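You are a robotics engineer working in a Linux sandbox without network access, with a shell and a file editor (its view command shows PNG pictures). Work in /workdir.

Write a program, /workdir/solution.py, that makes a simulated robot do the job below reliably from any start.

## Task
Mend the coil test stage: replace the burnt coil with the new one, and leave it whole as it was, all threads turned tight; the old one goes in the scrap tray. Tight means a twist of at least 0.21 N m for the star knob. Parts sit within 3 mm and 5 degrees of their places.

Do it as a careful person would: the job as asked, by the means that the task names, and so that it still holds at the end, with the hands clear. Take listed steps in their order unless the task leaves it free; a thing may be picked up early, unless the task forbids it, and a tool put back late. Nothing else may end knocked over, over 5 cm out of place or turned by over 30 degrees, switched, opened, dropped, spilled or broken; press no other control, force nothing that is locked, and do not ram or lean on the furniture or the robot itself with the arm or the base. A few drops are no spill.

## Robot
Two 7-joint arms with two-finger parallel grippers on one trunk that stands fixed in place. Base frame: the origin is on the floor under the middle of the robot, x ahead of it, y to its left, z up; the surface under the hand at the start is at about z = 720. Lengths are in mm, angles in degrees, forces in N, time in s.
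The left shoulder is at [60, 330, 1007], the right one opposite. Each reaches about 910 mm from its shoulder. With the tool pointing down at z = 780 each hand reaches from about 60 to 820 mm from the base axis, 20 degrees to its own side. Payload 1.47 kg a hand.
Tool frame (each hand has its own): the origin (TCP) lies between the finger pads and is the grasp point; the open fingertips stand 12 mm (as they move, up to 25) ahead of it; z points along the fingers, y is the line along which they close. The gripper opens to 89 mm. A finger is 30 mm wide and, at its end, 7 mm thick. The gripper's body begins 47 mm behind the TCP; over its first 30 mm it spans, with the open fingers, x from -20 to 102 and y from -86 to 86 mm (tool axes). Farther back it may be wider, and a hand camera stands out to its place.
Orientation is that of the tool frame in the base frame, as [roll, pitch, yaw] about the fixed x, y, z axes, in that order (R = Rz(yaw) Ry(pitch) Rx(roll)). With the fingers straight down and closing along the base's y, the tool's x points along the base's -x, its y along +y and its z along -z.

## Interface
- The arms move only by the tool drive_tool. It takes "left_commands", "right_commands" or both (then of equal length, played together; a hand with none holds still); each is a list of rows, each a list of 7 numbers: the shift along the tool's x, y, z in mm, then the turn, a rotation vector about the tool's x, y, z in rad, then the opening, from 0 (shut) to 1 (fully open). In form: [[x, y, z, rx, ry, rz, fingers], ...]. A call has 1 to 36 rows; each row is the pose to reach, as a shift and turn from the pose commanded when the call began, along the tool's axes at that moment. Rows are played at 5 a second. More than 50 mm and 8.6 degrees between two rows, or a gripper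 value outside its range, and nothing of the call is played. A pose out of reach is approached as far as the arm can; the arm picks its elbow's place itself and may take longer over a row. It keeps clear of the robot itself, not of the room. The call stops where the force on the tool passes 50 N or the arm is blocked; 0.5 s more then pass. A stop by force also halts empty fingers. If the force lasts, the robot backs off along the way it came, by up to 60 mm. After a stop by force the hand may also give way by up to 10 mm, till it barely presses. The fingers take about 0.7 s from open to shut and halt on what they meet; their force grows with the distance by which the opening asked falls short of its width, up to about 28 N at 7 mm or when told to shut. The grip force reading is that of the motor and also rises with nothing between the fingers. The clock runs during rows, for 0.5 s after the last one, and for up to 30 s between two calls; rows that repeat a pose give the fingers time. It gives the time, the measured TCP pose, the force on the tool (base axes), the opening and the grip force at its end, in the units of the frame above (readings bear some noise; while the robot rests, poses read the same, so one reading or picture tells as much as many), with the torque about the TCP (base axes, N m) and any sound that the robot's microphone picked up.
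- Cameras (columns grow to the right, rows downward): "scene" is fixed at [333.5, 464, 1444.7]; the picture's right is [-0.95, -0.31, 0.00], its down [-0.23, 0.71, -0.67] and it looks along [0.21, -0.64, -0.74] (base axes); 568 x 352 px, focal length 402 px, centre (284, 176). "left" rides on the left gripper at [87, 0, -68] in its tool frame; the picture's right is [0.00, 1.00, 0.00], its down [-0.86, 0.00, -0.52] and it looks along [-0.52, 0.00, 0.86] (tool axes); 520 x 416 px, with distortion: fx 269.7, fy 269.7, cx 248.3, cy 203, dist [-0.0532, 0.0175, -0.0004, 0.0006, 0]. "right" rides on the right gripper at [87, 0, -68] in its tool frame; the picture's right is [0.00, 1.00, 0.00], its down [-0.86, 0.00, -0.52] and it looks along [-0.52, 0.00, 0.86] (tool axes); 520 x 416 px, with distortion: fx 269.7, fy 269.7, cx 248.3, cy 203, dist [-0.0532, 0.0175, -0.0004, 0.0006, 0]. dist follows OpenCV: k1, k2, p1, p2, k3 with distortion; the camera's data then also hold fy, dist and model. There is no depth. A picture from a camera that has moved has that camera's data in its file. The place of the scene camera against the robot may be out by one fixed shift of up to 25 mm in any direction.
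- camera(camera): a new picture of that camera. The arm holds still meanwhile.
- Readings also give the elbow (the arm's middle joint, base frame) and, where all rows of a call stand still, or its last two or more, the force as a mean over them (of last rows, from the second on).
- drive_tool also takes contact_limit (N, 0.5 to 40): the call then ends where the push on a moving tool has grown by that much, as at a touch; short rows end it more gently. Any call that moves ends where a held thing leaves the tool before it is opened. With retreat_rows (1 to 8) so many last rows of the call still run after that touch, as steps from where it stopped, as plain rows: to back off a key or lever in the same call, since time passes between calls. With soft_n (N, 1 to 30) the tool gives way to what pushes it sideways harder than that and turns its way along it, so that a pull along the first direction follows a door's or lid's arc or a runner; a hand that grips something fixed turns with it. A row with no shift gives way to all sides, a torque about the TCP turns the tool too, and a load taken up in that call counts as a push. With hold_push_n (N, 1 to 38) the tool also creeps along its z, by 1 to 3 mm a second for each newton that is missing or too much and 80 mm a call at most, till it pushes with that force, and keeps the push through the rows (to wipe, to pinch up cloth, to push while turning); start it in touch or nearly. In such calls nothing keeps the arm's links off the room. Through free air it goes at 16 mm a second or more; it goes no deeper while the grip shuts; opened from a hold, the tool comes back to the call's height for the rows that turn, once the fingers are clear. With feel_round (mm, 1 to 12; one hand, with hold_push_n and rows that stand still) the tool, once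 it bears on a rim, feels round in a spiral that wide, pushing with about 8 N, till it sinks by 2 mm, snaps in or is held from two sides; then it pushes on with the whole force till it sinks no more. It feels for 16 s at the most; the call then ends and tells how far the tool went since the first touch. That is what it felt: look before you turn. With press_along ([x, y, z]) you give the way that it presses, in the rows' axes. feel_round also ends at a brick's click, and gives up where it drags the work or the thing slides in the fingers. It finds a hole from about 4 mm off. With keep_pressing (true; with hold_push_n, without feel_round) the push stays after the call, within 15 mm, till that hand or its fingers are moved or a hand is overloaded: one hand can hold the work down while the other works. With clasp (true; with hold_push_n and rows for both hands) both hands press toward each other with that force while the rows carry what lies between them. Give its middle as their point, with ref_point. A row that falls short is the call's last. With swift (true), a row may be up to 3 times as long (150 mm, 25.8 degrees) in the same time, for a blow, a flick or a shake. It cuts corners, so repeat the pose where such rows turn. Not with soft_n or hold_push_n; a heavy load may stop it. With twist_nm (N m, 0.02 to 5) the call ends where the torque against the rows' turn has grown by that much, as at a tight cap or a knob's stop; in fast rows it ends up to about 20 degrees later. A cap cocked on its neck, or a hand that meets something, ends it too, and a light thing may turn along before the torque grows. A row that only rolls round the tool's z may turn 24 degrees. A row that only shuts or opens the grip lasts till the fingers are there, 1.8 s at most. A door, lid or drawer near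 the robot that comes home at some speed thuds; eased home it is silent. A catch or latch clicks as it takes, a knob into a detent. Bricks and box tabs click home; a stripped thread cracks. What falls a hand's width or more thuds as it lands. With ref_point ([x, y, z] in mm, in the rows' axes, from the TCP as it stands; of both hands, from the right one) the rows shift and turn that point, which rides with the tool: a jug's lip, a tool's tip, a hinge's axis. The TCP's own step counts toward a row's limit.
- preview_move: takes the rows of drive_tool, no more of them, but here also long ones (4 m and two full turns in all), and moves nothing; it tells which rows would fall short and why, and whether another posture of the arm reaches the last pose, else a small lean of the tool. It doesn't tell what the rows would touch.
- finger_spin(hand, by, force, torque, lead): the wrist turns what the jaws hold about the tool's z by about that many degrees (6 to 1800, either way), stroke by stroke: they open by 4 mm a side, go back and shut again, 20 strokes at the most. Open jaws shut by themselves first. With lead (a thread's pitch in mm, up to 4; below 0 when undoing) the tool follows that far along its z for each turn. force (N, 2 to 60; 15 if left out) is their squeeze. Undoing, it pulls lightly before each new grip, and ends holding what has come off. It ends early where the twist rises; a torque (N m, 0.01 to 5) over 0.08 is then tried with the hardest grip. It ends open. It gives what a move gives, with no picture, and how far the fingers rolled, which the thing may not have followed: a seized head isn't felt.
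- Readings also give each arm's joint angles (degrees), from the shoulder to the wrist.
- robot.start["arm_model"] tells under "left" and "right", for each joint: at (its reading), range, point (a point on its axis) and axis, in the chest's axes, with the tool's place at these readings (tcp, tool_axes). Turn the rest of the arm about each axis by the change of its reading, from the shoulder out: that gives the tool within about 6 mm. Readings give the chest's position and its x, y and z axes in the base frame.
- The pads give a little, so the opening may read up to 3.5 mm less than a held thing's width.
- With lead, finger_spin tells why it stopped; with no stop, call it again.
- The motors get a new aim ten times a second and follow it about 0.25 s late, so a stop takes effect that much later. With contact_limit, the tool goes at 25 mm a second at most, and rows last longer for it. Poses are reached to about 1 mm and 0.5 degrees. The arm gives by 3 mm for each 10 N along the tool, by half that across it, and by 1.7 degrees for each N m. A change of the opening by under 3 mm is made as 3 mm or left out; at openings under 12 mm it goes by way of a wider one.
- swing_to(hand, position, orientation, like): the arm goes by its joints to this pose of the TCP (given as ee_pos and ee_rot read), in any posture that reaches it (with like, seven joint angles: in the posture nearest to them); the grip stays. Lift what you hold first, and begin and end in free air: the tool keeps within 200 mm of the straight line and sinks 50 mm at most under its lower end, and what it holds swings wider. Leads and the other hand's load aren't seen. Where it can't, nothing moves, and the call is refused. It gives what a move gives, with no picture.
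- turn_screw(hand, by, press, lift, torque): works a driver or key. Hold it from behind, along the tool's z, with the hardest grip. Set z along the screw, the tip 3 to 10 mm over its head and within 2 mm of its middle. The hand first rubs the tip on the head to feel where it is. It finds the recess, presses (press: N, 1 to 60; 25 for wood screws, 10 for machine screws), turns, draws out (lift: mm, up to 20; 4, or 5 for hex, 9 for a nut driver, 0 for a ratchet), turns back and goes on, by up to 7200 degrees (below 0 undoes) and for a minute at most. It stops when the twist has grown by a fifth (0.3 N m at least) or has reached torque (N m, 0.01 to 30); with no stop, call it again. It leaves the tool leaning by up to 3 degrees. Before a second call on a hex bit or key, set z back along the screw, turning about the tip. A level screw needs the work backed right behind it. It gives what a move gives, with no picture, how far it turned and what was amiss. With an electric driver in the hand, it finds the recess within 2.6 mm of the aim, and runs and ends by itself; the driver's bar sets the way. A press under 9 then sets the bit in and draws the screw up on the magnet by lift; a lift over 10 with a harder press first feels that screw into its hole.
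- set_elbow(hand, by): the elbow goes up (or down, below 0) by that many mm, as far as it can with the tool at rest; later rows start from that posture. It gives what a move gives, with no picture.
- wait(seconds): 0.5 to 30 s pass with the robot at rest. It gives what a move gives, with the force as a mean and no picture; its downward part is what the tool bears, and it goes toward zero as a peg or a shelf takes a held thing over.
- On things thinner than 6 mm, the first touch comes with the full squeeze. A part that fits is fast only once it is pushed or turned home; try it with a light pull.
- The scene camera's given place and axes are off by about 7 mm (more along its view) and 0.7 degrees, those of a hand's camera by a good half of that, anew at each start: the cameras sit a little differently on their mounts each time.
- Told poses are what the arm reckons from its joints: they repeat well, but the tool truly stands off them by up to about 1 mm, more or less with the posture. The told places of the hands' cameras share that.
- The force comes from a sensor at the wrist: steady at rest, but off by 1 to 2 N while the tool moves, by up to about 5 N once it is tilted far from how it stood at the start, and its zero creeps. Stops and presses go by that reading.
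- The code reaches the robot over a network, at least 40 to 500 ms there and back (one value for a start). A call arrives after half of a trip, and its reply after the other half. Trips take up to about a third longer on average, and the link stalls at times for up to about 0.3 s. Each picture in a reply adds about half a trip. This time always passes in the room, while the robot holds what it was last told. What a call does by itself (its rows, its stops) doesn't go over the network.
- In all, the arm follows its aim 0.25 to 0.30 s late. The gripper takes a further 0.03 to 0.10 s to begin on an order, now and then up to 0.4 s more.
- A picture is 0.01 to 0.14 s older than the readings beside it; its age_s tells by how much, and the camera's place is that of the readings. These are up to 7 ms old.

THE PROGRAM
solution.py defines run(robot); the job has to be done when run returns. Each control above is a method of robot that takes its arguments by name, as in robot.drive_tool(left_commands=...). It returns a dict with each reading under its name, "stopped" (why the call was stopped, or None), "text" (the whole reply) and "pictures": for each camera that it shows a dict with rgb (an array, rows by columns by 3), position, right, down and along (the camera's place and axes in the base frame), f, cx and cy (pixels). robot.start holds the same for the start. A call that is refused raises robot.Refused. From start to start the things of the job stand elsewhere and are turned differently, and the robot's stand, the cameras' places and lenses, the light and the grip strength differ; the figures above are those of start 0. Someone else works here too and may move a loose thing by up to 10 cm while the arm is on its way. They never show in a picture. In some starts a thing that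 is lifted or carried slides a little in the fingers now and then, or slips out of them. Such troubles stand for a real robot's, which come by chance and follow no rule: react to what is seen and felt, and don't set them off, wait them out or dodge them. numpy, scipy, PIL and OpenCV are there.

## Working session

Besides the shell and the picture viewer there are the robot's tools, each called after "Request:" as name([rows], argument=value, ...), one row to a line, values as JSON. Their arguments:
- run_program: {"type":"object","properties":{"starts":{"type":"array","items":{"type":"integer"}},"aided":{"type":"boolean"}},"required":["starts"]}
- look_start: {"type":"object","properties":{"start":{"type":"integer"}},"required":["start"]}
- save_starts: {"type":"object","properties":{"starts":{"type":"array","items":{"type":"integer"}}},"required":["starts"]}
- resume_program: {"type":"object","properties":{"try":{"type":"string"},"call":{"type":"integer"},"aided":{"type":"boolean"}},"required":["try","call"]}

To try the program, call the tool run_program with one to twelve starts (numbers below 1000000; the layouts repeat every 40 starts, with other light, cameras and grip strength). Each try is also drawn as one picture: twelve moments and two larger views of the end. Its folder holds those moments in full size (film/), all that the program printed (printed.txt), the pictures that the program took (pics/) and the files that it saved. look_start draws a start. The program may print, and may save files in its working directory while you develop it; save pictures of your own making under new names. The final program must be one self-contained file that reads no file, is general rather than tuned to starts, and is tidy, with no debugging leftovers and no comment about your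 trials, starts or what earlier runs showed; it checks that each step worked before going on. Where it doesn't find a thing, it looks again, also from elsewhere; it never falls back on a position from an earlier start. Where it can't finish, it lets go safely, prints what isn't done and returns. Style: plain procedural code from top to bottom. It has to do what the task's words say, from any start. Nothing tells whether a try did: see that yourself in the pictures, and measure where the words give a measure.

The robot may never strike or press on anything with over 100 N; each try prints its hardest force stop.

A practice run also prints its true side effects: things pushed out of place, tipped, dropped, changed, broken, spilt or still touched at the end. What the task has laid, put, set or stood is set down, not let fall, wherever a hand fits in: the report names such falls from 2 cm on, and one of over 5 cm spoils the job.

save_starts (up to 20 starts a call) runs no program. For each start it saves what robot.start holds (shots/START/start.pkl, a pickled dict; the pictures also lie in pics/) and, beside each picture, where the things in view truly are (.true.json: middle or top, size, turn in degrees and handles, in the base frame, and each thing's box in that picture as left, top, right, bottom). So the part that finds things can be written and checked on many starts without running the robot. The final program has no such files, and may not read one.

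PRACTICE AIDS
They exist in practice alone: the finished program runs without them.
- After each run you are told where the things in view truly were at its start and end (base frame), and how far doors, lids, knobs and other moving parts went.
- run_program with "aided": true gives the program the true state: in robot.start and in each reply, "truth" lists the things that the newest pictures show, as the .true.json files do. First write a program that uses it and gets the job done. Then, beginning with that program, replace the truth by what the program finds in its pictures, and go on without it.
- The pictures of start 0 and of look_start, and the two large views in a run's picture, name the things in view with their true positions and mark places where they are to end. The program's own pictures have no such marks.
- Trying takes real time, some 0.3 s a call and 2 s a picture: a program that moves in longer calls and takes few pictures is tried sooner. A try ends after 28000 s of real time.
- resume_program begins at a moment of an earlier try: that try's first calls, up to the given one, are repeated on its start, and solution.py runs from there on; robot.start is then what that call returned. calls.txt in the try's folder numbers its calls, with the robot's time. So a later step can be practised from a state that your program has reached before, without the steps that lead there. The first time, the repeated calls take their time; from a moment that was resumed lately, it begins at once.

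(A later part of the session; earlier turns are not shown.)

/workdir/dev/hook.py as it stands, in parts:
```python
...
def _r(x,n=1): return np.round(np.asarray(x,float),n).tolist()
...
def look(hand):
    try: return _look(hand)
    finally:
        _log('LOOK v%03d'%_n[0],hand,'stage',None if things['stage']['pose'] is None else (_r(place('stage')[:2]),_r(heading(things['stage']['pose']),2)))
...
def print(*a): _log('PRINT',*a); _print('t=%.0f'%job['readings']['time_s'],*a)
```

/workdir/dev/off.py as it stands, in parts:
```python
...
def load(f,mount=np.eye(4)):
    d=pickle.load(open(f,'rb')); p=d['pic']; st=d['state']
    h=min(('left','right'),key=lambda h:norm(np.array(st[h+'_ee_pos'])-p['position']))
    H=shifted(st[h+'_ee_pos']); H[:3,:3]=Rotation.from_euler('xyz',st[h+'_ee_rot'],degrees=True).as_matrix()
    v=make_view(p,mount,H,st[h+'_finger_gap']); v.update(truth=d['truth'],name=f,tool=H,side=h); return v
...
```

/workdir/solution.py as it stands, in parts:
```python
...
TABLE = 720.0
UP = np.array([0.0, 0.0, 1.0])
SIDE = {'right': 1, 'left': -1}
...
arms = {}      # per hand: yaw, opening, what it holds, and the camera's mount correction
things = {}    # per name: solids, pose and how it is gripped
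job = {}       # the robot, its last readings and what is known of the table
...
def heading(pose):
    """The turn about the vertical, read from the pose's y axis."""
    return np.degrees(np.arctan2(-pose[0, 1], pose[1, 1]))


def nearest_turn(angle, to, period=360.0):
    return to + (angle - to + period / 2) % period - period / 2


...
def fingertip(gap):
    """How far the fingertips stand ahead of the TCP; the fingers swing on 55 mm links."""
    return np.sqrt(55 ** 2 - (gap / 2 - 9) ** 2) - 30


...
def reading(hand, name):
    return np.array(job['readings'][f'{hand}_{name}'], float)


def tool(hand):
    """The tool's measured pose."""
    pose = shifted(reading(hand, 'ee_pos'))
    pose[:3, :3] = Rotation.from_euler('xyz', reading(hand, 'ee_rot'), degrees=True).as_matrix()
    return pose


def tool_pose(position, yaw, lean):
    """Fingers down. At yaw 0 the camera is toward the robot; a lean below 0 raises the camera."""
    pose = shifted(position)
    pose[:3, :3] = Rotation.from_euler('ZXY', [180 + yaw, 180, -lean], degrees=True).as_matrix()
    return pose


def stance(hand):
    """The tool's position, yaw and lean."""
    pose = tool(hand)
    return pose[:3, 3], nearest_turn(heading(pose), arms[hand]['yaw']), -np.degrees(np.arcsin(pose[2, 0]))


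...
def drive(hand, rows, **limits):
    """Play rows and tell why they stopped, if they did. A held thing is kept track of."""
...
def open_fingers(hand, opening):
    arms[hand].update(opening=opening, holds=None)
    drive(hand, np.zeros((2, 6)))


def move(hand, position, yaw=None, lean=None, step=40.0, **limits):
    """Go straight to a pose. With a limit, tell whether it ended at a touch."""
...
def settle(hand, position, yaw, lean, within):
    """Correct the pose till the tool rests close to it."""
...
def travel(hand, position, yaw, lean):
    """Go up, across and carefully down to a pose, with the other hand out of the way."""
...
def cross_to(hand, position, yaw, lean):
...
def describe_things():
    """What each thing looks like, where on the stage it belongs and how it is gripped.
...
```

```bash
cd /workdir && cat src/5_job.py; cat dev/hook.py
```

```text
# ---------------------------------------------------------------- picking and placing

def grasp_point(name, pose, yaw, lean):
    """Where the TCP goes to grip a thing at a pose; a leaning finger's corner keeps its height."""
    thing = things[name]
    pads = pose[:3, 3] + (thing['grip'] + 8 * np.sin(np.radians(abs(lean)))) * UP
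    return pads - (fingertip(thing['width']) - thing['depth']) * tool_pose(pads, yaw, lean)[:3, 2]


def grip_yaws(name, hand, pose):
    """The yaws at which the jaws sit flat on a thing: on a knob, one lobe against two."""
    offset, period = (90, 36) if 'knob' in name else (0, 180)
    middle = middle_yaw(hand, pose[:3, 3])
    first = nearest_turn(heading(pose) + offset, middle, period)
    return [yaw for yaw in first + period * np.arange(-4, 5) if abs(yaw - middle) < 150]


def serves(hand, name, pose, yaw, lean):
    """Whether a hand can grip a thing at a pose and lift it from there."""
    position = grasp_point(name, pose, yaw, lean)
    return reaches(hand, position + (CLEAR + things[name]['height'] - pose[2, 3]) * UP, yaw, lean)


def goal_yaw(hand, goal):
    return nearest_turn(heading(goal), -180 * SIDE[hand], 180)


def plan_strokes(name):
    """The hand, lean, middle yaw and length of the strokes that turn a knob on its stud."""
    pose = seat(name)
    hand = min(SIDE, key=lambda side: norm(pose[:3, 3] - shoulder(side)) - 5 * SIDE[side])
    middle = middle_yaw(hand, pose[:3, 3])
    for lean, span in ((0, 216), (-6, 144), (-10, 144), (-10, 108), (-14, 108), (-14, 72)):
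        if all(serves(hand, name, pose, middle + part * span, lean) for part in (-0.6, 0.6)):
            return hand, lean, middle, span
    raise Mishap(f'the {name} is out of reach')


def plan_grasp(name, goal):
    """The hand, yaw and lean that serve both where a thing is and where it goes."""
    thing, others, options = things[name], scenery(name), []
    choices = [(hand, lean) for hand in SIDE for lean in range(0, -31, -3)
               if serves(hand, name, goal, goal_yaw(hand, goal), lean)]
    if 'knob' in name and norm(goal[:3, 3] - seat(name)[:3, 3]) < 10:
        choices = [plan_strokes(name)[:2]]
    for hand, lean in choices:
        for yaw in grip_yaws(name, hand, thing['pose']):
            if serves(hand, name, thing['pose'], yaw, lean):
                pose = tool_pose(grasp_point(name, thing['pose'], yaw, lean), yaw, lean)
                tight = max(0, overlap(placed(hand_solids(thing['opening']), pose), others) + 2)
                effort = abs(yaw - middle_yaw(hand, place(name))) / 30 - lean + 4 * arms[hand]['resting']
                options.append((effort + 20 * tight, hand, yaw, lean))
    if not options:
        raise Mishap(f'the {name} is out of reach')
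    return min(options)[1:]


def hover_over(name, goal):
    """Bring a hand above a thing and see that it still lies there: the hand, yaw and lean."""
    thing = things[name]
    for _ in range(5):
        if thing['lost']:
            search(name)
        hand, yaw, lean = plan_grasp(name, goal)
        before = thing['pose']
        travel(hand, grasp_point(name, before, yaw, lean) + HOVER * UP, yaw, lean)
        open_fingers(hand, 80)
        view = look(hand)
        thing['lost'] = not (refit(view, name) or spot(view, name))
        if not thing['lost'] and norm(place(name) - before[:3, 3]) < 10:
            return hand, min(grip_yaws(name, hand, thing['pose']), key=lambda one: abs(one - yaw)), lean
    raise Mishap(f"the {name} can't be made out from close by")


def close_on(hand, name):
    """Shut the fingers and check that a thing of the right width is between them."""
    arms[hand]['opening'] = 0
    drive(hand, np.zeros((2, 6)))
    if not -4 < reading(hand, 'finger_gap') - things[name]['width'] < 3:
        open_fingers(hand, things[name]['opening'])
        raise Mishap(f'the fingers missed the {name}')


def take_hold(hand, name):
    arms[hand].update(holds=name, in_hand=inv(tool(hand)) @ things[name]['pose'])


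def come_down(hand, name, yaw, lean):
    """Lower the open fingers round a thing."""
    position = grasp_point(name, things[name]['pose'], yaw, lean)
    open_fingers(hand, things[name]['opening'])
    cross_to(hand, position + 25 * UP, yaw, lean)
    cross_to(hand, position, yaw, lean)
    settle(hand, position, yaw, lean, 0.8)


def lift(hand, by):
    """Draw the held thing straight up, easing off sideways where it binds."""
    top = stance(hand)[0][2] + by
    for _ in range(4):
        if not move(hand, np.array([*stance(hand)[0][:2], top]), step=4, contact_limit=12):
            return
        ease_off(hand)
    raise Mishap(f"the {arms[hand]['holds']} is stuck")


def ease_off(hand):
    """Give way to the sideways force on the tool."""
    command('wait', seconds=0.5)
    move(hand, stance(hand)[0] + (0.1 * reading(hand, 'contact_force') * [1, 1, 0]).clip(-1, 1))


def pick(name, goal):
    """Take a thing up with a hand that can bring it to its goal, and tell which hand that is."""
    if 'knob' in name and on_seat(name):
        return unscrew(name)
    hand, yaw, lean = hover_over(name, goal)
    if 'knob' in name and on_seat(name):
        return unscrew(name)
    come_down(hand, name, yaw, lean)
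    close_on(hand, name)
    take_hold(hand, name)
    lift(hand, things[name]['entry'] + 5)
    return hand


def carrying_stance(hand, position, yaw):
    """The tool's position, yaw and lean that hold the thing level at a position."""
    held = arms[hand]['in_hand']
    lean = float(np.clip(np.degrees(np.arctan2(-held[0, 2], -held[2, 2])), -35, 20))
    return position - tool_pose(position, yaw, lean)[:3, :3] @ held[:3, 3], yaw, lean


def carry_over(hand, position, yaw):
    """Carry the held thing to above a position, and look."""
    name = arms[hand]['holds']
    travel(hand, *carrying_stance(hand, np.array([*position[:2], CLEAR + things[name]['height']]), yaw))
    return look(hand)


def touch_down(hand, position, yaw, start, within=0.4):
    """Lower the held thing from some way above a position till it bears: how far above it that is."""
    name = arms[hand]['holds']
    above, yaw, lean = carrying_stance(hand, position + start * UP, yaw)
    cross_to(hand, above, yaw, lean)
    settle(hand, above, yaw, lean, within)
    here = stance(hand)[0]
    touched = move(hand, here - (start + 8) * UP, step=1.5, contact_limit=4)
    if not touched:
        raise Mishap(f'nothing bears the {name}')
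    return place(name)[2] - position[2]


def let_go(hand, pose):
    """Open the fingers, back off and see where the thing has come to rest."""
    name = arms[hand]['holds']
    open_fingers(hand, things[name]['opening'])
    things[name]['pose'] = shifted((*place(name)[:2], pose[2, 3]), heading(things[name]['pose']))
    move(hand, stance(hand)[0] + HOVER * UP, step=15)
    if not refit(look(hand), name):
        things[name]['lost'] = True
        raise Mishap(f"the {name} isn't where it was set down")


def set_down(hand, goal, yaw):
    """Set the held thing down on a level surface."""
    name = arms[hand]['holds']
    cross_to(hand, *carrying_stance(hand, goal[:3, 3] + 25 * UP, yaw))
    look(hand)
    if touch_down(hand, goal[:3, 3], yaw, 8, within=2) > 4:
        raise Mishap(f'something lies under the {name}')
    let_go(hand, goal)


def put_on_table(hand):
    """Set the held thing down on a bare spot."""
    name = arms[hand]['holds']
    goal = parking_spot(name)
    try:
        set_down(hand, goal, goal_yaw(hand, goal))
    except Mishap:
        if arms[hand]['holds']:
            job['blocked'].append(goal[None, :3, 3] + 30 * UP)
        raise


def put_in_tray(hand):
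    """Set the held thing down in the middle of the tray."""
    yaw = goal_yaw(hand, things['stage']['pose'])
    for _ in range(3):
        before = place('tray')
        view = carry_over(hand, before, yaw)
        things['tray']['lost'] = not (refit(view, 'tray') or spot(view, 'tray'))
        if things['tray']['lost']:
            break
        if norm(place('tray') - before) < 15:
            return set_down(hand, tray_goal(), yaw)
    raise Mishap("the tray isn't where it was")


def tray_goal():
    return shifted(place('tray') + 29 * UP, heading(things['stage']['pose']))


def put_on_stage(hand):
    """Lower the held coil or clamp into its seat, feeling to either side where it doesn't enter."""
    name = arms[hand]['holds']
    thing = things[name]
    nudges = [(0, 0), (0, 0), (0, 0.7), (0, -0.7), (0, 1.4), (0, -1.4)]
    if name == 'clamp':
        nudges = [(0, 0), (0, 0), (1.2, 0), (-1.2, 0), (0, 1.2), (0, -1.2)]
    for nudge in nudges:
        yaw = stance(hand)[1] + nearest_turn(heading(seat(name)) - heading(thing['pose']), 0, 180)
        yaw = nearest_turn(yaw, -180 * SIDE[hand], 180)
        travel(hand, *carrying_stance(hand, seat(name)[:3, 3] + (thing['entry'] + 12) * UP, yaw))
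        look(hand)
        yaw = stance(hand)[1] + nearest_turn(heading(seat(name)) - heading(thing['pose']), 0, 180)
        high = touch_down(hand, apply(seat(name), (*nudge, 0)), yaw, thing['entry'] + 3)
        for _ in range(4):
            if 2.5 < high < thing['entry'] - 3:
                ease_off(hand)
                move(hand, stance(hand)[0] - (high + 4) * UP, step=1.5, contact_limit=6)
                high = place(name)[2] - seat(name)[2, 3]
        if high <= 2.5:
            return let_go(hand, seat(name))
        lift(hand, thing['entry'] + 5 - high)
    raise Mishap(f"the {name} doesn't go into its seat")


# ---------------------------------------------------------------- the knobs

def turn(hand, angle, lean, pace, pivot=None, **limits):
    """Turn about the vertical through a point of the tool frame; shut fingers follow the thread."""
    axis = tool_pose((0, 0, 0), 0, lean)[2, :3]
    pivot = np.array([0, 0, 16.5]) if pivot is None else pivot
    lead = PITCH / 360 if arms[hand]['opening'] == 0 else 0
    count = int(np.ceil(abs(angle) / pace))
    rows = []
    for part in angle * np.arange(1, count + 1) / count:
        spin = np.radians(part) * axis
        rows.append([*(pivot - Rotation.from_rotvec(spin).apply(pivot) + lead * part * axis), *spin])
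    before = stance(hand)[1]
    stopped = drive(hand, np.round(rows, 6), **limits)
    arms[hand]['yaw'] = before + angle / 2
    arms[hand]['yaw'] = stance(hand)[1]
    if stopped and not limits:
        raise Mishap(f'the {hand} arm was {stopped}')
    return bool(stopped), abs(arms[hand]['yaw'] - before)


def grip_again(hand, name, rise, yaw, lean):
    """Open, turn back to a yaw and grip a knob that stands some way up its stud.

    It tells the wrist's torque about the vertical before the fingers shut.
    """
    open_fingers(hand, things[name]['opening'])
    turn(hand, yaw - stance(hand)[1] + 0.01, lean, 8 if lean else 22)
    things[name]['pose'] = seat(name) @ shifted(rise * UP, yaw + 90)
    move(hand, grasp_point(name, things[name]['pose'], yaw, lean), yaw, lean)
    idle = reading(hand, 'wrist_torque')[2]
    close_on(hand, name)
    return idle


def comes_off(hand):
    """Pull lightly on the gripped knob; one that is off its thread comes up."""
    return not move(hand, stance(hand)[0] + 10 * UP, step=2, contact_limit=6)


def stroke_start(name, wanted):
    """The yaw near a wanted one at which the jaws sit flat on a knob."""
    return nearest_turn(heading(things[name]['pose']) + 90, wanted, 36)


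def unscrew(name):
    """Turn a knob off its stud and lift it; tell which hand holds it."""
    hand, lean, middle, span = plan_strokes(name)
    travel(hand, grasp_point(name, seat(name), middle, lean) + 30 * UP, middle, lean)
    open_fingers(hand, 80)
    if not refit(look(hand), name):
        things[name]['lost'] = True
        raise Mishap(f"the {name} isn't on its stud")
    yaw = stroke_start(name, middle - span / 2)
    rise = things[name].get('rise', 0)
    things[name]['pose'] = seat(name) @ shifted(rise * UP)
    move(hand, grasp_point(name, seat(name), yaw, lean) + 30 * UP, yaw, lean)
    come_down(hand, name, yaw, lean)
    for _ in range(3200 // span):
        grip_again(hand, name, rise, yaw, lean)
        turn(hand, span, lean, 8 if lean else 22)
        rise = things[name]['rise'] = min(rise + PITCH * span / 360, 7.3)
        things[name]['pose'] = seat(name) @ shifted(rise * UP, yaw + span + 90)
        take_hold(hand, name)
        if comes_off(hand):
            return hand
        arms[hand]['holds'] = None
    open_fingers(hand, things[name]['opening'])
    raise Mishap(f"the {name} doesn't come off")


def start_thread(hand, lean, yaw, span):
    """Set the held knob on its stud and give it a first turn that takes."""
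    name = arms[hand]['holds']
    for nudge in ((0, 0), (0, 0), (1.5, 0), (-1.5, 0), (0, 1.5), (0, -1.5)):
        travel(hand, *carrying_stance(hand, seat(name)[:3, 3] + 22 * UP, yaw))
        look(hand)
        if abs(touch_down(hand, apply(seat(name), (*nudge, 7.3)), yaw, 5)) < 3:
            move(hand, stance(hand)[0] - 0.6 * UP)
            turn(hand, -span, stance(hand)[2], 8, arms[hand]['in_hand'][:3, 3], twist_nm=0.15)
        if not comes_off(hand):
            return
    raise Mishap(f"the {name} doesn't take on its thread")


def screw_on(hand):
    """Screw the held knob down on its stud till it is tight."""
    name = arms[hand]['holds']
    _, lean, middle, span = plan_strokes(name)
    yaw = middle + span / 2
    start_thread(hand, lean, yaw, span)
    turned, snug, twist_held = span, False, 0
    for _ in range(3200 // span):
        rise = things[name]['rise'] = max(7.1 - PITCH * turned / 360, 0)
        idle = grip_again(hand, name, rise, yaw, lean)
        if snug:
            twist_held = tighten(hand, lean, idle)
            snug = twist_held > 0.15
            if twist_held >= TIGHT:
                break
        else:
            pace = 7 if lean or rise < 1.5 else 22
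            snug, angle = turn(hand, -span, lean, pace, twist_nm=0.11)
            turned += angle
    things[name]['rise'] = 0
    take_hold(hand, name)
    let_go(hand, seat(name))
    if twist_held < 0.26:
        raise Mishap(f"the {name} doesn't get tight")
    print(f'The {name} is tight at {twist_held:.2f} N m.')


def tighten(hand, lean, idle):
    """Turn on in small steps till the twist is high enough; tell the most that the knob took."""
    most = last = 0
    for _ in range(18):
        turn(hand, -3, lean, 3)
        last, before = reading(hand, 'wrist_torque')[2] - idle, last
        most = max(most, (last + before) / 2)
        if most >= TIGHT:
            break
    return most


# ---------------------------------------------------------------- the job

def is_home(name):
    """Whether a thing sits in its seat, with room to spare on what the task allows."""
    pose = inv(seat(name)) @ things[name]['pose']
    askew = 0 if 'knob' in name else abs(nearest_turn(heading(pose), 0, 180))
    return not things[name]['lost'] and norm(pose[:3, 3]) < 1.8 and askew < 2.5


def in_tray(name):
    inside = apply(inv(things['tray']['pose']), place(name))
    return not things[name]['lost'] and np.abs(inside[:2]).max() < 40 and inside[2] < 35


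def park(name):
    put_on_table(pick(name, parking_spot(name)))


def scrap(name):
    if things['tray']['lost']:
        search('tray')
    if things[name]['lost']:
        search(name)
    if not in_tray(name):
        put_in_tray(pick(name, tray_goal()))
    if not in_tray(name):
        raise Mishap(f"the {name} isn't in the tray")


def mount(name):
    hand = pick(name, seat(name))
    if 'knob' in name:
        screw_on(hand)
    else:
        put_on_stage(hand)
    if not is_home(name):
        raise Mishap(f"the {name} doesn't sit right")


def empty_hands():
    """Set down whatever a hand still holds."""
    for hand, arm in arms.items():
        for _ in range(3):
            if arm['holds']:
                try:
                    put_on_table(hand)
                except Mishap as mishap:
                    print(f'While setting down: {mishap}.')


def attempt(action, *names):
    """Do a step, and after a mishap do it again; tell whether it worked."""
    for _ in range(6):
        try:
            action(*names)
            return True
        except (Mishap, job['robot'].Refused) as mishap:
            print(f'Trouble: {mishap}.')
            empty_hands()
    return False


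def run(robot):
    job.clear()
    job.update(robot=robot, readings=robot.start, blocked=[])
    for hand in SIDE:
        arms[hand] = {'yaw': 0.0, 'opening': 89, 'holds': None, 'resting': False,
                      'mount': np.eye(4), 'calibrated': False}
    describe_things()
    steps = [('find the stage, the tray and the new coil', survey),
             ('take the near knob off', park, 'near knob'),
             ('take the far knob off', park, 'far knob'),
             ('take the clamp off', park, 'clamp'),
             ('put the burnt coil in the tray', scrap, 'burnt coil'),
             ('seat the new coil', mount, 'new coil'),
             ('put the clamp back', mount, 'clamp'),
             ('screw the far knob tight', mount, 'far knob'),
             ('screw the near knob tight', mount, 'near knob')]
    while steps and attempt(*steps[0][1:]):
        steps.pop(0)
    for hand in SIDE:
        attempt(rest, hand)
    print('Not done: ' + '; '.join(step[0] for step in steps) + '.' if steps else 'The stage is mended.')


# ---- development hooks
import pickle as _pk, time as _tm, traceback as _tb
_LOG=[]; _n=[0]; _T={}
def _log(*a):
    s='%6.1f '%job['readings']['time_s']+' '.join(str(x) for x in a); _LOG.append(s)
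    with open('log.txt','a') as f: f.write(s+'\n')
def _r(x,n=1): return np.round(np.asarray(x,float),n).tolist()
_command=command
def command(control,**kw):
    r=_command(control,**kw)
    for k in r:
        if 'out of reach' in k or 'sound' in k or 'heard' in k: _log('!!!',k,r[k])
    held=[a['holds'] for a in arms.values() if a['holds']]
    for t in r.get('truth') or []:
        key=t['name']
        if key in ('new coil','burnt coil','coil clamp','scrap tray','star knob'):
            old=_T.setdefault(key,[]); c=np.array([*t['centre'],t['tilt']])
            if min([norm(o-c) for o in old[-(6 if key=='star knob' else 1):]],default=9)>3:
                old.append(c)
                if not (held and held[0][-4:] in key and t['tilt']<4) or 'left the' in (r.get('stopped') or ''): _log('    TRUTH',key,t['centre'],t['yaw'],t['tilt'],'held',held)
            elif key=='star knob':
                i=int(np.argmin([norm(o-c) for o in old])); old.append(old.pop(i))
    if control=='camera':
        _n[0]+=1; job['truth']=r.get('truth')
        _pk.dump({'pic':r['pictures'][kw['camera']],'truth':r.get('truth'),'state':{k:v for k,v in job['readings'].items() if k not in('pictures','truth','text')},
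                  'things':{n:(t['pose'],t['lost']) for n,t in things.items()},'arms':arms},open('v%03d.pkl'%_n[0],'wb'))
    elif control!='wait':
        h=kw.get('hand') or ('left' if 'left_commands' in kw else 'right'); fr=[f.name for f in _tb.extract_stack()[-7:-1] if not f.name.startswith('_') and f.name not in('drive','command')]
        _log('/'.join(fr[-3:]),h[0],_r(reading(h,'ee_pos')),'y%.1f l%.1f'%stance(h)[1:],'g%.1f'%reading(h,'finger_gap'),'F',_r(reading(h,'contact_force')),'Tz',reading(h,'wrist_torque')[2],'J',[int(j) for j in reading(h,'joint angles')],(r['stopped'] or '')[:75])
    return r
_look=look
def look(hand):
    try: return _look(hand)
    finally:
        _log('LOOK v%03d'%_n[0],hand,'stage',None if things['stage']['pose'] is None else (_r(place('stage')[:2]),_r(heading(things['stage']['pose']),2)))
_fit=fit; _sc=[]
def fit(*a,**k):
    r=_fit(*a,**k); _sc.append(r[1]); return r
def _wrap(f):
    def _g(view,name,*a,**k):
        _sc.clear(); ok=f(view,name,*a,**k); P=things[name]['pose']
        tn={'near knob':'star knob','far knob':'star knob','clamp':'coil clamp','tray':'scrap tray'}.get(name,name)
        T=[t for t in job.get('truth') or [] if t['name']==tn]
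        t=min(T,key=lambda t:norm(np.array(t['centre'])-P[:3,3])) if T and P is not None else None
        _log('  SEE',f.__name__,name,ok,'%.2f'%max(_sc,default=0),None if P is None else (_r(P[:3,3]),_r(heading(P)),'tilt',_r(np.degrees(np.arccos(min(1,P[2,2]))))),'' if t is None else ('TRUE',t['centre'],t['yaw'],t['tilt']))
        return ok
    return _g
refit=_wrap(refit); spot=_wrap(spot)
_print=print
def print(*a): _log('PRINT',*a); _print('t=%.0f'%job['readings']['time_s'],*a)
```

```bash
cd /workdir && cat dev/t6.py dev/show.py dev/replay.py dev/bench.py dev/lg.sh dev/util.py | head -220; ls shots | head -3; ls shots/0 shots/0/pics
```

```text
from off import *
import json
# planner on all layouts
for h in SIDE: arms[h]={'resting':False,'holds':None}
for s in range(40):
    T={}
    for f in glob.glob(f'../shots/{s}/pics/*.true.json'):
        j=json.load(open(f)); j=j if isinstance(j,list) else j.get('things',j)
        for t in j: T.setdefault(t['name'],t)
    describe_things()
    if 'coil clamp' not in T: print(s,'no clamp'); continue
    things['stage'].update(pose=shifted([*T['coil clamp']['centre'][:2],720]),lost=False)
    out=[s,place('stage')[:2]]
    for n in ('near knob','far knob'): out.append(tuple(x if isinstance(x,str) else int(x) for x in plan_strokes(n)))
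    for n,tn in (('tray','scrap tray'),('new coil','new coil')):
        if tn in T: things[n].update(pose=shifted([*T[tn]['centre'][:2],720+things[n]['height']],T[tn]['yaw']+90),lost=False)
    things['burnt coil'].update(pose=seat('burnt coil'),lost=False)
    for n,g,k in (('burnt coil',tray_goal,'tray'),('new coil',lambda:seat('new coil'),'new coil')):
        if things[k]['lost']: out.append('unknown'); continue
        try: r=plan_grasp(n,g()); out+=[place(k)[:2],(r[0],int(r[1]),r[2])]
        except Mishap as e: out+=[place(k)[:2],'XXXX '+str(e)]
    print(*out)
# show.py out.png scale ncols run:vNNN:name ...   draws the thing at its true pose (refitted) with per-point agreement
exec(open('/workdir/dev/off.py').read())
TN={'near knob':'star knob','far knob':'star knob','clamp':'coil clamp','tray':'scrap tray'}
def restore(f):
    d=pickle.load(open(f,'rb')); describe_things()
    for n,(P,l) in d['things'].items(): things[n].update(pose=P,lost=l)
    arms.clear(); arms.update(d['arms'])
    v=load(f); v=load(f,arms[v['side']]['mount']); return v
if __name__=='__main__':
  ims=[]
  for a in sys.argv[4:]:
    s,n,name=a.split(':'); f=glob.glob(f'/workdir/runs/*_start{s}/v{int(n):03d}.pkl')[-1]
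    v=restore(f); lines=[]
    for G in tru(v,TN.get(name,name)):
        if 'knob' in name and norm(G[:3,3]-place(name))>45: continue
        if name=='tray': G[2,3]=TABLE
        P,sc=fit(v,things[name]['solids'],G,scenery(name),(3,3,1,.01,.01,3),search=6); print(a,round(sc,2),err(P,G))
        lines.append(outline(v,placed(things[name]['solids'],P),scenery(name)))
    ims.append(draw(v,lines,float(sys.argv[2])))
  mont(ims,int(sys.argv[3]),sys.argv[1])
# replays every logged refit/spot of the given runs with the current code, from the logged state
exec(open('/workdir/dev/bench.py').read().split("if __name__=='__main__':\n    out")[0])
import re
rows=[]
for d in sorted(sum([glob.glob(f'/workdir/runs/{p}') for p in sys.argv[1:]],[])):
    L=open(d+'/log.txt').read().split('\n'); looks={}
    for l in L:
        m=re.match(r'\s*([\d.]+) LOOK v(\d+)',l)
        if m: looks[m[1]]=m[2]
    for l in L:
        m=re.match(r'\s*([\d.]+)   SEE (\w+) (.*?) (True|False) ([\d.]+)',l)
        if not m or m[1] not in looks or float(m[1])<20 or m[2]!='refit': continue
        v=restore(f'{d}/v{looks[m[1]]}.pkl'); name=m[3]; h=v['side']; th=things[name]
        T=[t for t in v['truth'] if t['name']==TN.get(name,name)]
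        if not T: continue
        t=min(T,key=lambda t:norm(np.array(t['centre'])-place(name))); G=shifted(t['centre'],t['yaw']+(0 if 'knob' in name else 90))
        if name=='tray': G[2,3]=TABLE
        there=norm(G[:3,3]-place(name))<12 and ('knob' in name or abs(err(th['pose'],G,th['period'])[1])<10)
        sc=[]; _f=fit
        def fit(*a,**k):
            r=_f(*a,**k); sc.append(r[1]); return r
        if arms[h]['holds']==name:
            th['pose']=v['tool']@arms[h]['in_hand']; refit(v,name,GRIPPED,shifted((0,0,0),heading(v['tool'])),search=24)
        else: refit(v,name)
        fit=_f; e=err(th['pose'],G,th['period'])
        rows.append((name.replace('near ','').replace('far ',''),state(name) if there else 'absent',max(sc),norm(e[0][:2]),abs(e[0][2]),abs(e[1]),d[14:]+'/'+looks[m[1]]))
G={}
for r in rows: G.setdefault(r[:2],[]).append(r)
for k,r in sorted(G.items()):
    a=np.array([x[2:6] for x in r]); w=(max if k[1]=='absent' else min)(r,key=lambda x:x[2])
    print('%-20s n%3d score'%(' '.join(k),len(r)),np.percentile(a[:,0],[0,10,50,100]).round(2),'err xy,z,yaw max',a[:,1:].max(0).round(1),w[-1])
# collects fitted true poses for every logged picture
exec(open('/workdir/dev/show.py').read().split("if __name__")[0])
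def true_world(f):
    """view with things set to their true poses (where the truth lists them)"""
    v=restore(f)
    if things['stage']['pose'] is None: return v,[]
    names=[]
    for name in ('new coil','burnt coil','clamp','tray','near knob','far knob'):
        Gs=[(shifted(t['centre'],t['yaw']+(0 if 'knob' in name else 90)),t) for t in v['truth'] or [] if t['name']==TN.get(name,name)]
        if 'knob' in name: Gs=[g for g in Gs if things[name]['pose'] is not None and norm(g[0][:3,3]-place(name))<15]
        if not Gs or Gs[0][1]['tilt']>5: continue
        G=Gs[0][0]
        if name=='tray': G[2,3]=TABLE
        things[name].update(pose=G,lost=False); names.append(name)
    return v,names
def state(name):
    if name in [a['holds'] for a in arms.values()]: return 'held'
    return 'seat' if on_seat(name) else 'table'
if __name__=='__main__':
    out=[]
    for f in sorted(sum([glob.glob(f'/workdir/runs/{p}/v*.pkl') for p in sys.argv[2:]],[])):
        v,names=true_world(f)
        if not names or not arms[v['side']]['calibrated']: continue
        for n in names:
            d=norm(place(n)-v['camera'][:3,3]); o=scenery(n)
            if d>330 or (n=='burnt coil' or n=='new coil') and on_seat(n) and on_seat('clamp'): continue
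            P,sc=fit(v,things[n]['solids'],things[n]['pose'],o,(3,3,1,.01,.01,3),search=6)
            if sc>0:
                L=outline(v,placed(things[n]['solids'],P),o)
                if L['shown']>(0.3 if state(n)=='held' else 0.75): out.append(dict(f=f,name=n,state=state(n),d=d,P=P,sc=sc,err=err(P,things[n]['pose'])))
    pickle.dump(out,open(sys.argv[1],'wb'))
#!/bin/sh
# lg.sh run_start t0 t1 [J]
if [ -n "$4" ]; then awk -v a=$2 -v b=$3 '$1>=a && $1<=b' /workdir/runs/*_start$1/log.txt | cut -c1-190
else awk -v a=$2 -v b=$3 '$1>=a && $1<=b' /workdir/runs/*_start$1/log.txt | grep -v "TRUTH star" | sed 's/ J \[[^]]*\]//; s/the force on the tool changed.*/TOUCH/; s/the force on the.*/TOUCH/; s/the torque grew.*/TWIST/; s/stopped in row/@/; s/ ([a-z]* hand)://' | cut -c1-170; fi
import time
def tr(r=None,names=('star knob','coil clamp','burnt coil','new coil')):
    r=S['robot'].camera(camera='scene')
    for t in r.get('truth') or []:
        if t['name'] in names: print('    ',t['name'],t['centre'],t['yaw'],t['tilt'])
def prev(hand,p,R):
    p0,R0=pose(hand)
    d=R0.T@(np.array(p,float)-p0); w=Rot.from_matrix(R0.T@R).as_rotvec()
    r=S['robot'].preview_move(**{hand+'_commands':[[*map(float,d),*map(float,w),1.0]]})
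    print('PREVIEW',p,r['text'])
def rel(hand,rows,**kw):
    S[hand+'grip']=rows[-1][6]
    return call('drive_tool',**{hand+'_commands':[[float(v) for v in x] for x in rows]},**kw)
def extra(r):
    return {k:v for k,v in r.items() if not k.startswith(('left_','right_','chest')) and k not in('text','truth','pictures','time_s')}
0
1
10
shots/0:
pics
start.pkl

shots/0/pics:
000_left.json
000_left.png
000_left.true.json
000_right.json
000_right.png
000_right.true.json
000_scene.json
000_scene.png
000_scene.true.json
```

```bash
cd /workdir && python3 - <<'E'
import json,glob,numpy as np
for s in range(40):
    T={}
    for f in glob.glob(f'shots/{s}/pics/*.true.json'):
        d=json.load(open(f)); d=d if isinstance(d,list) else d.get('things',d)
        for t in d:
            if 'centre' in t: T.setdefault(t['name'],t)
    if s==0: print({k:(v['centre'],v.get('size')) for k,v in T.items()})
    c=np.array((T.get('coil clamp') or T.get('burnt coil'))['centre'])
    print(s,c[:2].round().tolist(),*[(n[:6],(np.array(T[n]['centre'])-c)[:2].round().astype(int).tolist()) for n in T if n not in('coil clamp','burnt coil','star knob') and 'stage' not in n and 'rail' not in n and abs(T[n]['centre'][1]-c[1])<520])
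E
```

```text
{'new coil': ([478.0, -278.0, 745.0], [44.0, 50.0, 50.0]), 'coil clamp': ([615.0, -100.0, 799.0], [46.0, 130.0, 26.0]), 'star knob': ([562.0, -100.0, 803.0], [31.0, 29.0, 18.0]), 'burnt coil': ([615.0, -100.0, 761.0], [44.0, 50.0, 50.0]), 'terminal block': ([545.0, -515.0, 741.0], [26.0, 15.0, 32.0]), 'scrap tray': ([473.0, 105.0, 735.0], [115.0, 115.0, 30.0]), 'blue relay': ([615.0, -515.0, 744.0], [28.0, 28.0, 38.0]), 'left parts holder': ([580.0, -545.0, 728.0], [110.0, 125.0, 16.0]), 'yellow fuse': ([615.0, -575.0, 741.0], [30.0, 12.0, 33.0])}
0 [615.0, -100.0] ('new co', [-137, -178]) ('termin', [-70, -415]) ('scrap ', [-142, 205]) ('blue r', [0, -415]) ('left p', [-35, -445]) ('yellow', [0, -475])
1 [615.0, 0.0] ('new co', [-180, -184]) ('scrap ', [10, 247]) ('leafle', [201, 56]) ('termin', [-70, -415]) ('blue r', [0, -415]) ('left p', [-35, -445])
2 [665.0, 100.0] ('new co', [-132, -94]) ('termin', [-70, -415]) ('blue r', [0, -415]) ('left p', [-35, -445]) ('yellow', [0, -475])
3 [615.0, -50.0] ('new co', [-154, -194]) ('scrap ', [-105, 253]) ('termin', [-70, -415]) ('blue r', [0, -415])
4 [615.0, 100.0] ('new co', [-133, -238]) ('scrap ', [-67, 248]) ('termin', [-70, -415])
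5 [665.0, 100.0] ('new co', [-133, -129]) ('scrap ', [-153, 142]) ('termin', [-70, -415]) ('blue r', [0, -415]) ('left p', [-35, -445])
6 [615.0, 0.0] ('new co', [-251, -174]) ('termin', [-70, -415]) ('blue r', [0, -415]) ('scrap ', [-27, 260]) ('left p', [-35, -445]) ('yellow', [0, -475])
7 [665.0, -50.0] ('new co', [-99, -207]) ('termin', [-70, -415])
8 [615.0, -100.0] ('new co', [-162, -205]) ('termin', [-70, -415]) ('blue r', [0, -415]) ('left p', [-35, -445]) ('scrap ', [-56, 271]) ('yellow', [0, -475])
9 [615.0, -50.0] ('new co', [-226, -173]) ('scrap ', [-8, 280]) ('termin', [-70, -415]) ('blue r', [0, -415])
10 [665.0, -100.0] ('new co', [-146, -61]) ('scrap ', [-63, 260])
11 [665.0, -50.0] ('new co', [-217, -5]) ('scrap ', [-10, 282]) ('termin', [-70, -415])
12 [615.0, 50.0] ('new co', [-47, -214]) ('termin', [-70, -415]) ('blue r', [0, -415]) ('left p', [-35, -445]) ('yellow', [0, -475]) ('scrap ', [1, 257]) ('leafle', [215, 8])
13 [665.0, -50.0] ('new co', [6, -222]) ('scrap ', [-100, 235]) ('termin', [-70, -415])
14 [665.0, 50.0] ('new co', [-52, -293]) ('scrap ', [-163, 183]) ('termin', [-70, -415]) ('blue r', [-70, -475]) ('left p', [-35, -445]) ('yellow', [0, -475])
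15 [665.0, -50.0] ('new co', [-209, 66]) ('scrap ', [-112, 215])
16 [615.0, -50.0] ('new co', [-57, -209]) ('termin', [-70, -415])
17 [665.0, -50.0] ('new co', [-71, -176]) ('scrap ', [-67, 232])
18 [665.0, -50.0] ('new co', [-136, -132]) ('scrap ', [1, 257]) ('termin', [-70, -415])
19 [615.0, 100.0] ('new co', [-147, -70]) ('termin', [-70, -415]) ('blue r', [0, -415]) ('left p', [-35, -445]) ('yellow', [0, -475]) ('scrap ', [-35, 256])
20 [615.0, 0.0] ('new co', [-7, -228]) ('scrap ', [-66, 239]) ('termin', [-70, -415]) ('blue r', [0, -415]) ('left p', [-35, -445])
21 [615.0, 0.0] ('new co', [106, -185]) ('scrap ', [-101, 261]) ('termin', [-70, -415]) ('blue r', [0, -415]) ('left p', [-35, -445])
22 [615.0, 0.0] ('new co', [-44, -243]) ('scrap ', [-12, 255]) ('termin', [-70, -415]) ('blue r', [0, -415]) ('left p', [-35, -445])
23 [615.0, -100.0] ('new co', [41, -251]) ('scrap ', [-140, 196]) ('termin', [-70, -415])
24 [615.0, 0.0] ('new co', [40, -216]) ('termin', [-70, -415]) ('scrap ', [-11, 225]) ('blue r', [0, -415]) ('left p', [-35, -445]) ('yellow', [0, -475])
25 [665.0, -50.0] ('new co', [-211, -50]) ('scrap ', [-71, 220]) ('termin', [-70, -415]) ('blue r', [0, -415]) ('left p', [-35, -445])
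26 [615.0, 0.0] ('new co', [-105, -261]) ('scrap ', [-129, 226]) ('termin', [-70, -415]) ('blue r', [0, -415]) ('left p', [-35, -445]) ('yellow', [0, -475])
27 [665.0, -100.0] ('new co', [-203, -199]) ('scrap ', [-154, 175])
28 [615.0, 50.0] ('new co', [-160, -43]) ('termin', [-70, -415]) ('scrap ', [-126, 224]) ('blue r', [0, -415]) ('left p', [-35, -445]) ('yellow', [0, -475])
29 [665.0, -50.0] ('new co', [-229, -135]) ('scrap ', [-79, 241])
30 [615.0, -50.0] ('new co', [43, -174]) ('termin', [-70, -415]) ('blue r', [0, -415]) ('leafle', [223, -63]) ('left p', [-35, -445])
31 [665.0, 100.0] ('new co', [130, -338]) ('termin', [-70, -415]) ('blue r', [0, -415]) ('left p', [-35, -445]) ('yellow', [0, -475])
32 [615.0, 50.0] ('new co', [-131, -133]) ('scrap ', [-110, 243]) ('termin', [-70, -415]) ('blue r', [0, -415]) ('left p', [-35, -445]) ('yellow', [0, -475]) ('leafle', [202, 61])
33 [665.0, 0.0] ('new co', [13, -228]) ('termin', [-70, -415]) ('scrap ', [-82, 268])
34 [665.0, 50.0] ('new co', [-6, -205]) ('scrap ', [-96, 239]) ('termin', [-70, -415]) ('blue r', [0, -415]) ('left p', [-35, -445])
35 [665.0, 50.0] ('new co', [-60, -329]) ('termin', [-70, -415]) ('scrap ', [32, 225]) ('blue r', [0, -415]) ('left p', [-35, -445]) ('yellow', [0, -475])
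36 [615.0, 0.0] ('new co', [-82, -210]) ('termin', [-70, -415]) ('blue r', [0, -415]) ('scrap ', [-127, 214]) ('left p', [-35, -445]) ('yellow', [0, -475])
37 [615.0, 50.0] ('new co', [-141, -105]) ('scrap ', [-158, 160]) ('termin', [-70, -415]) ('blue r', [0, -415])
38 [665.0, -50.0] ('new co', [-64, -192]) ('scrap ', [-109, 248])
39 [615.0, 50.0] ('new co', [-105, -152]) ('scrap ', [-91, 244]) ('termin', [-70, -415]) ('blue r', [0, -415]) ('left p', [-35, -445])
```

```bash
cd /workdir && grep -n "slipped\|TRUTH star" runs/014_start164/log.txt | tail -12 | cut -c1-160; grep -n "slipped\|TRUTH star" runs/014_start166/log.txt | tail -8| cut -c1-160; sed -n 1,5p runs/014_start166/calls.txt | cut -c1-200; grep -n "left the\|thud" runs/014_start166/calls.txt runs/014_start164/calls.txt | cut -c1-200; cat dev/off.py; cat dev/base.py | head -60
```

```text
3:   2.4     TRUTH star knob [562.0, 100.0, 803.0] -90.0 0 held []
4:   2.4     TRUTH star knob [668.0, 100.0, 803.0] -90.0 0 held []
82: 142.7     TRUTH star knob [562.0, 100.0, 807.0] -90.0 0 held []
113: 196.9     TRUTH star knob [562.0, 101.0, 811.0] -90.0 0 held []
166: 291.4     TRUTH star knob [668.0, 100.0, 807.0] -90.0 0 held []
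197: 346.5     TRUTH star knob [668.0, 101.0, 811.0] -90.0 0 held []
398: 708.6     TRUTH star knob [410.0, 90.0, 735.0] -23.0 158 held ['near knob']
400: 710.2     TRUTH star knob [405.0, 87.0, 729.0] -52.0 180 held []
402: 710.2 PRINT Trouble: the near knob slipped out of the fingers.
3:   1.7     TRUTH star knob [562.0, 0.0, 803.0] -90.0 0 held []
4:   1.7     TRUTH star knob [668.0, 0.0, 803.0] -90.0 0 held []
85: 131.2     TRUTH star knob [562.0, 0.0, 807.0] -90.0 0 held []
116: 182.2     TRUTH star knob [562.0, 1.0, 811.0] -89.0 0 held []
121: 188.0     TRUTH star knob [455.0, 215.0, 738.0] 168.0 146 held ['near knob']
123: 189.5     TRUTH star knob [462.0, 236.0, 729.0] 176.0 180 held []
125: 189.5 PRINT Trouble: the near knob slipped out of the fingers.
1 1.7 s swing_to
2 3.6 s swing_to
3 4.7 s wait
4 4.8 s camera
5 6.0 s wait
import sys,os,pickle,time,glob
exec(''.join(open(f).read() for f in sorted(glob.glob('/workdir/src/[1-9]_*.py'))))
describe_things()
def load(f,mount=np.eye(4)):
    d=pickle.load(open(f,'rb')); p=d['pic']; st=d['state']
    h=min(('left','right'),key=lambda h:norm(np.array(st[h+'_ee_pos'])-p['position']))
    H=shifted(st[h+'_ee_pos']); H[:3,:3]=Rotation.from_euler('xyz',st[h+'_ee_rot'],degrees=True).as_matrix()
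    v=make_view(p,mount,H,st[h+'_finger_gap']); v.update(truth=d['truth'],name=f,tool=H,side=h); return v
def tru(v,name):
    out=[]
    for t in v['truth'] or []:
        if t['name']==name: out.append(shifted(t['centre'],t['yaw']+(0 if name=='star knob' else 90)))
    return out
def on_stage(names=('burnt coil','clamp','near knob','far knob')):
    return [s for n in names for s in placed(things[n]['solids'],shifted(things[n]['seat']))]
def draw(v,lines,sc=1.8):
    im=cv2.resize(v['rgb'].astype(np.uint8)[:,:,::-1],None,fx=sc,fy=sc,interpolation=cv2.INTER_CUBIC)
    for c in lines:
        if not len(c['pixels']): continue
        a=agreement(v,c,np.array([-0.6,0,0.6])[None,:,None]*c['normals'][:,None]).max(1)
        for u,k in zip(c['pixels'],a): cv2.circle(im,tuple(int(round(x*16)) for x in (u+.5)*sc-.5),20,(0,255,0) if k>.5 else (255,0,255),-1,cv2.LINE_AA,4)
    cv2.putText(im,v.get('name','')[-36:],(5,14),0,0.45,(0,255,255),1)
    return im
def mont(ims,nc,out):
    ims=list(ims)
    while len(ims)%nc: ims.append(ims[0]*0)
    cv2.imwrite(out,np.vstack([np.hstack(ims[i:i+nc]) for i in range(0,len(ims),nc)]))
def err(T,G,per=180): return (T[:3,3]-G[:3,3]).round(1),round(float(nearest_turn(heading(T)-heading(G),0,per)),1)
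import numpy as np, cv2, pickle, time
from scipy.spatial.transform import Rotation as Rot

S = {'grip': {'left': 1.0, 'right': 1.0}, 'yaw': {'left': 0.0, 'right': 0.0}}
SIDE = {'right': 1, 'left': -1}
UP = np.array([0, 0, 1.0])

def axes(yaw=0.0, lean=0.0):
    return Rot.from_euler('ZXY', [180+yaw, 180, -lean], degrees=True).as_matrix()

def pose(hand):
    r = S['last']
    return np.array(r[hand+'_ee_pos'], float), Rot.from_euler('xyz', r[hand+'_ee_rot'], degrees=True).as_matrix()

def yaw_lean(hand):
    R = pose(hand)[1]
    yaw = np.degrees(np.arctan2(-R[0, 1], R[1, 1]))
    yaw = S['yaw'][hand] + (yaw - S['yaw'][hand] + 180) % 360 - 180
    return yaw, -np.degrees(np.arcsin(R[2, 0]))

def call(name, **kw):
    r = getattr(S['robot'], name)(**kw)
    if 'left_ee_pos' in r: S['last'] = r
    for k in r:
        if 'out of reach' in k or 'sound' in k or 'heard' in k: print('!!!', k, r[k])
    return r

def row(base, p, R, grip):
    return [*map(float, base[1].T @ (p-base[0])), *map(float, Rot.from_matrix(base[1].T @ R).as_rotvec()), float(grip)]

def drive(hand, rows, **kw):
    S['grip'][hand] = rows[-1][6]
    return call('drive_tool', **{hand+'_commands': [[float(v) for v in x] for x in rows]}, **kw)

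def move(hand, p=None, yaw=None, lean=None, gap=None, step=40., hold=0, **kw):
    while True:
        base = pose(hand); y0, l0 = yaw_lean(hand)
        p = base[0] if p is None else np.asarray(p, float)
        yaw = y0 if yaw is None else yaw
        lean = l0 if lean is None else lean
        g = S['grip'][hand] if gap is None else gap/89.
        n = max(1, int(np.ceil(max(np.linalg.norm(p-base[0])/step, np.hypot(yaw-y0, lean-l0)/7.5))))
        ks = [k/n for k in range(1, n+1)] + [1.0]*hold
        part = ks[:36]
        r = drive(hand, [row(base, base[0]+(p-base[0])*k, axes(y0+(yaw-y0)*k, l0+(lean-l0)*k), g) for k in part], **kw)
        S['yaw'][hand] = y0+(yaw-y0)*part[-1]
        if r['stopped'] or len(ks) <= 36: return r

def fingers(hand, gap, n=1):
    return drive(hand, [[0, 0, 0, 0, 0, 0, gap/89.]]*n)

def home(hand, p, yaw, lean):
    s = SIDE[hand]
    a = np.degrees(np.arctan2(s*p[1]+330, p[0]-60))
    r = call('swing_to', hand=hand, position=[float(v) for v in p], orientation=[float(v) for v in Rot.from_matrix(axes(yaw, lean)).as_euler('xyz', degrees=True)],
             like=[float(a), 10., 0., 100., 0., 70., float(-180+a-s*yaw)])
    S['yaw'][hand] = yaw
    return r

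def show(tag, hand, J=False):
```

```bash
cd /workdir && awk '$2>183 && $2<196' runs/014_start166/calls.txt; sed -n 117,130p runs/014_start166/log.txt | cut -c1-200
cat > dev/x1.py <<'E'

def run(robot):
    import pickle
    job.clear(); job.update(robot=robot, readings=robot.start, blocked=[])
    d=pickle.load(open('/workdir/runs/014_start166/v013.pkl','rb')); describe_things()
    for n,(P,l) in d['things'].items(): things[n].update(pose=P,lost=l)
    arms.update(d['arms'])
    for h in SIDE: arms[h]['yaw']=nearest_turn(heading(tool(h)),-180*SIDE[h])
    def knob():
        r=job['robot'].camera(camera='scene')
        T=[t for t in r['truth'] if t['name']=='star knob' and t['centre'][2]<790]
        print('KNOB',[(t['centre'],t['yaw'],t['tilt']) for t in T], {k:v for k,v in T[0].items() if k not in('centre','yaw','tilt','name','box')} if T else None); return T[0] if T else None
    def prev(h,p,yaw,lean):
        row=inv(tool(h))@tool_pose(p,yaw,lean)
        r=robot.preview_move(**{h+'_commands':[[*map(float,row[:3,3]),*map(float,Rotation.from_matrix(row[:3,:3]).as_rotvec()),1.0]]})
        print('PREVIEW',h,_r(p),yaw,lean,{k:v for k,v in r.items() if k not in('truth',)})
    t=knob(); c=np.array(t['centre'],float)
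    print(stance('left'),stance('right'),arms['left']['resting'],arms['right']['resting'])
    h='left'; S=SIDE[h]; yaw=-90*S
    spot_=np.array([430.,100.,TABLE])
    for rnd,(L,tipz,op) in enumerate(((25,10.5,32),)):
        z=tool_pose(c,yaw,L)[:3,2]
        tips=np.array([c[0],c[1],TABLE+tipz+3])
        P=tips-fingertip(16)*z
        travel(h,P+60*UP,yaw,L); open_fingers(h,op); look(h)
        cross_to(h,P,yaw,L); settle(h,P,yaw,L,0.8)
        arms[h]['opening']=0; drive(h,np.zeros((2,6))); print('gap',reading(h,'finger_gap'))
        move(h,P+100*UP); look(h); knob()
        prev(h,spot_+60*UP,yaw,-55)
        move(h,spot_+110*UP,yaw,-55); move(h,spot_+50*UP,yaw,-55); look(h); knob()
        print(move(h,spot_+10*UP,step=2,contact_limit=4), stance(h)); knob(); look(h)
        open_fingers(h,op+12); knob(); look(h)
        move(h,stance(h)[0]-30*tool(h)[:3,2]+20*UP); knob()
        move(h,spot_+100*UP,yaw,0); look(h); knob()
E
cat src/[1-9]_*.py dev/hook.py dev/x1.py > solution.py
```

```text
118 184.0 s drive_tool
119 184.9 s drive_tool
120 188.0 s drive_tool
121 189.5 s drive_tool
122 190.4 s drive_tool
123 194.1 s drive_tool
124 195.6 s drive_tool
 182.2 pick/unscrew/turn r [562.5, 0.2, 832.4] y-396.0 l-0.3 g30.8 F [-0.2, -0.5, -0.3] Tz 0.0 J [3, 39, 37, 92, -26, 57, -94] 
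 184.0 unscrew/comes_off/move r [562.1, 0.6, 842.4] y-35.9 l-0.1 g30.8 F [-0.2, 0.3, -0.5] Tz -0.01 J [3, 38, 37, 92, -26, 58, -94] 
 184.9 set_down/cross_to/move r [561.7, 0.2, 856.8] y-35.9 l-0.1 g30.8 F [-0.1, 0.1, -0.6] Tz -0.01 J [3, 37, 38, 91, -25, 60, -95] 
 188.0 !!! heard thud
 188.0     TRUTH star knob [455.0, 215.0, 738.0] 168.0 146 held ['near knob']
 188.0 set_down/cross_to/move r [412.8, -0.5, 857.3] y-130.1 l-0.4 g0.0 F [-0.2, 0.0, -0.1] Tz 0.0 J [14, 12, 29, 123, -8, 45, 0] stopped in row 14 (right hand): the held thing left the tool; the comm
 189.5     TRUTH star knob [462.0, 236.0, 729.0] 176.0 180 held []
 189.5 cross_to/move/open_fingers r [413.1, -0.5, 857.4] y-130.0 l-0.4 g44.0 F [-0.2, 0.0, -0.2] Tz 0.0 J [14, 12, 29, 123, -8, 46, 0] 
 189.5 PRINT Trouble: the near knob slipped out of the fingers.
 190.4 rest/cross_to/move r [412.8, -1.0, 865.7] y-130.0 l-0.4 g44.0 F [0.0, 0.0, -0.1] Tz -0.02 J [13, 11, 30, 123, -7, 47, -1] 
 194.1 rest/cross_to/move r [419.5, -399.1, 999.6] y-180.2 l-0.1 g44.0 F [-0.3, -0.1, -0.3] Tz -0.01 J [-12, -21, 1, 132, 0, 68, -11] 
 195.6 rest/cross_to/move r [419.8, -401.0, 999.7] y-179.9 l-0.0 g44.0 F [-0.1, 0.0, -0.1] Tz -0.01 J [-12, -21, 1, 132, 0, 68, -11] 
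 198.4 travel/cross_to/move l [412.6, -0.1, 909.4] y137.2 l0.1 g88.8 F [-0.5, 0.5, 0.1] Tz 0.01 J [15, 7, 28, 119, -4, 54, 3] 
 199.3 travel/cross_to/move l [414.1, 0.7, 910.4] y136.6 l-0.2 g88.8 F [-0.4, 0.0, -0.1] Tz 0.01 J [15, 6, 28, 119, -3, 54, 2] 
```

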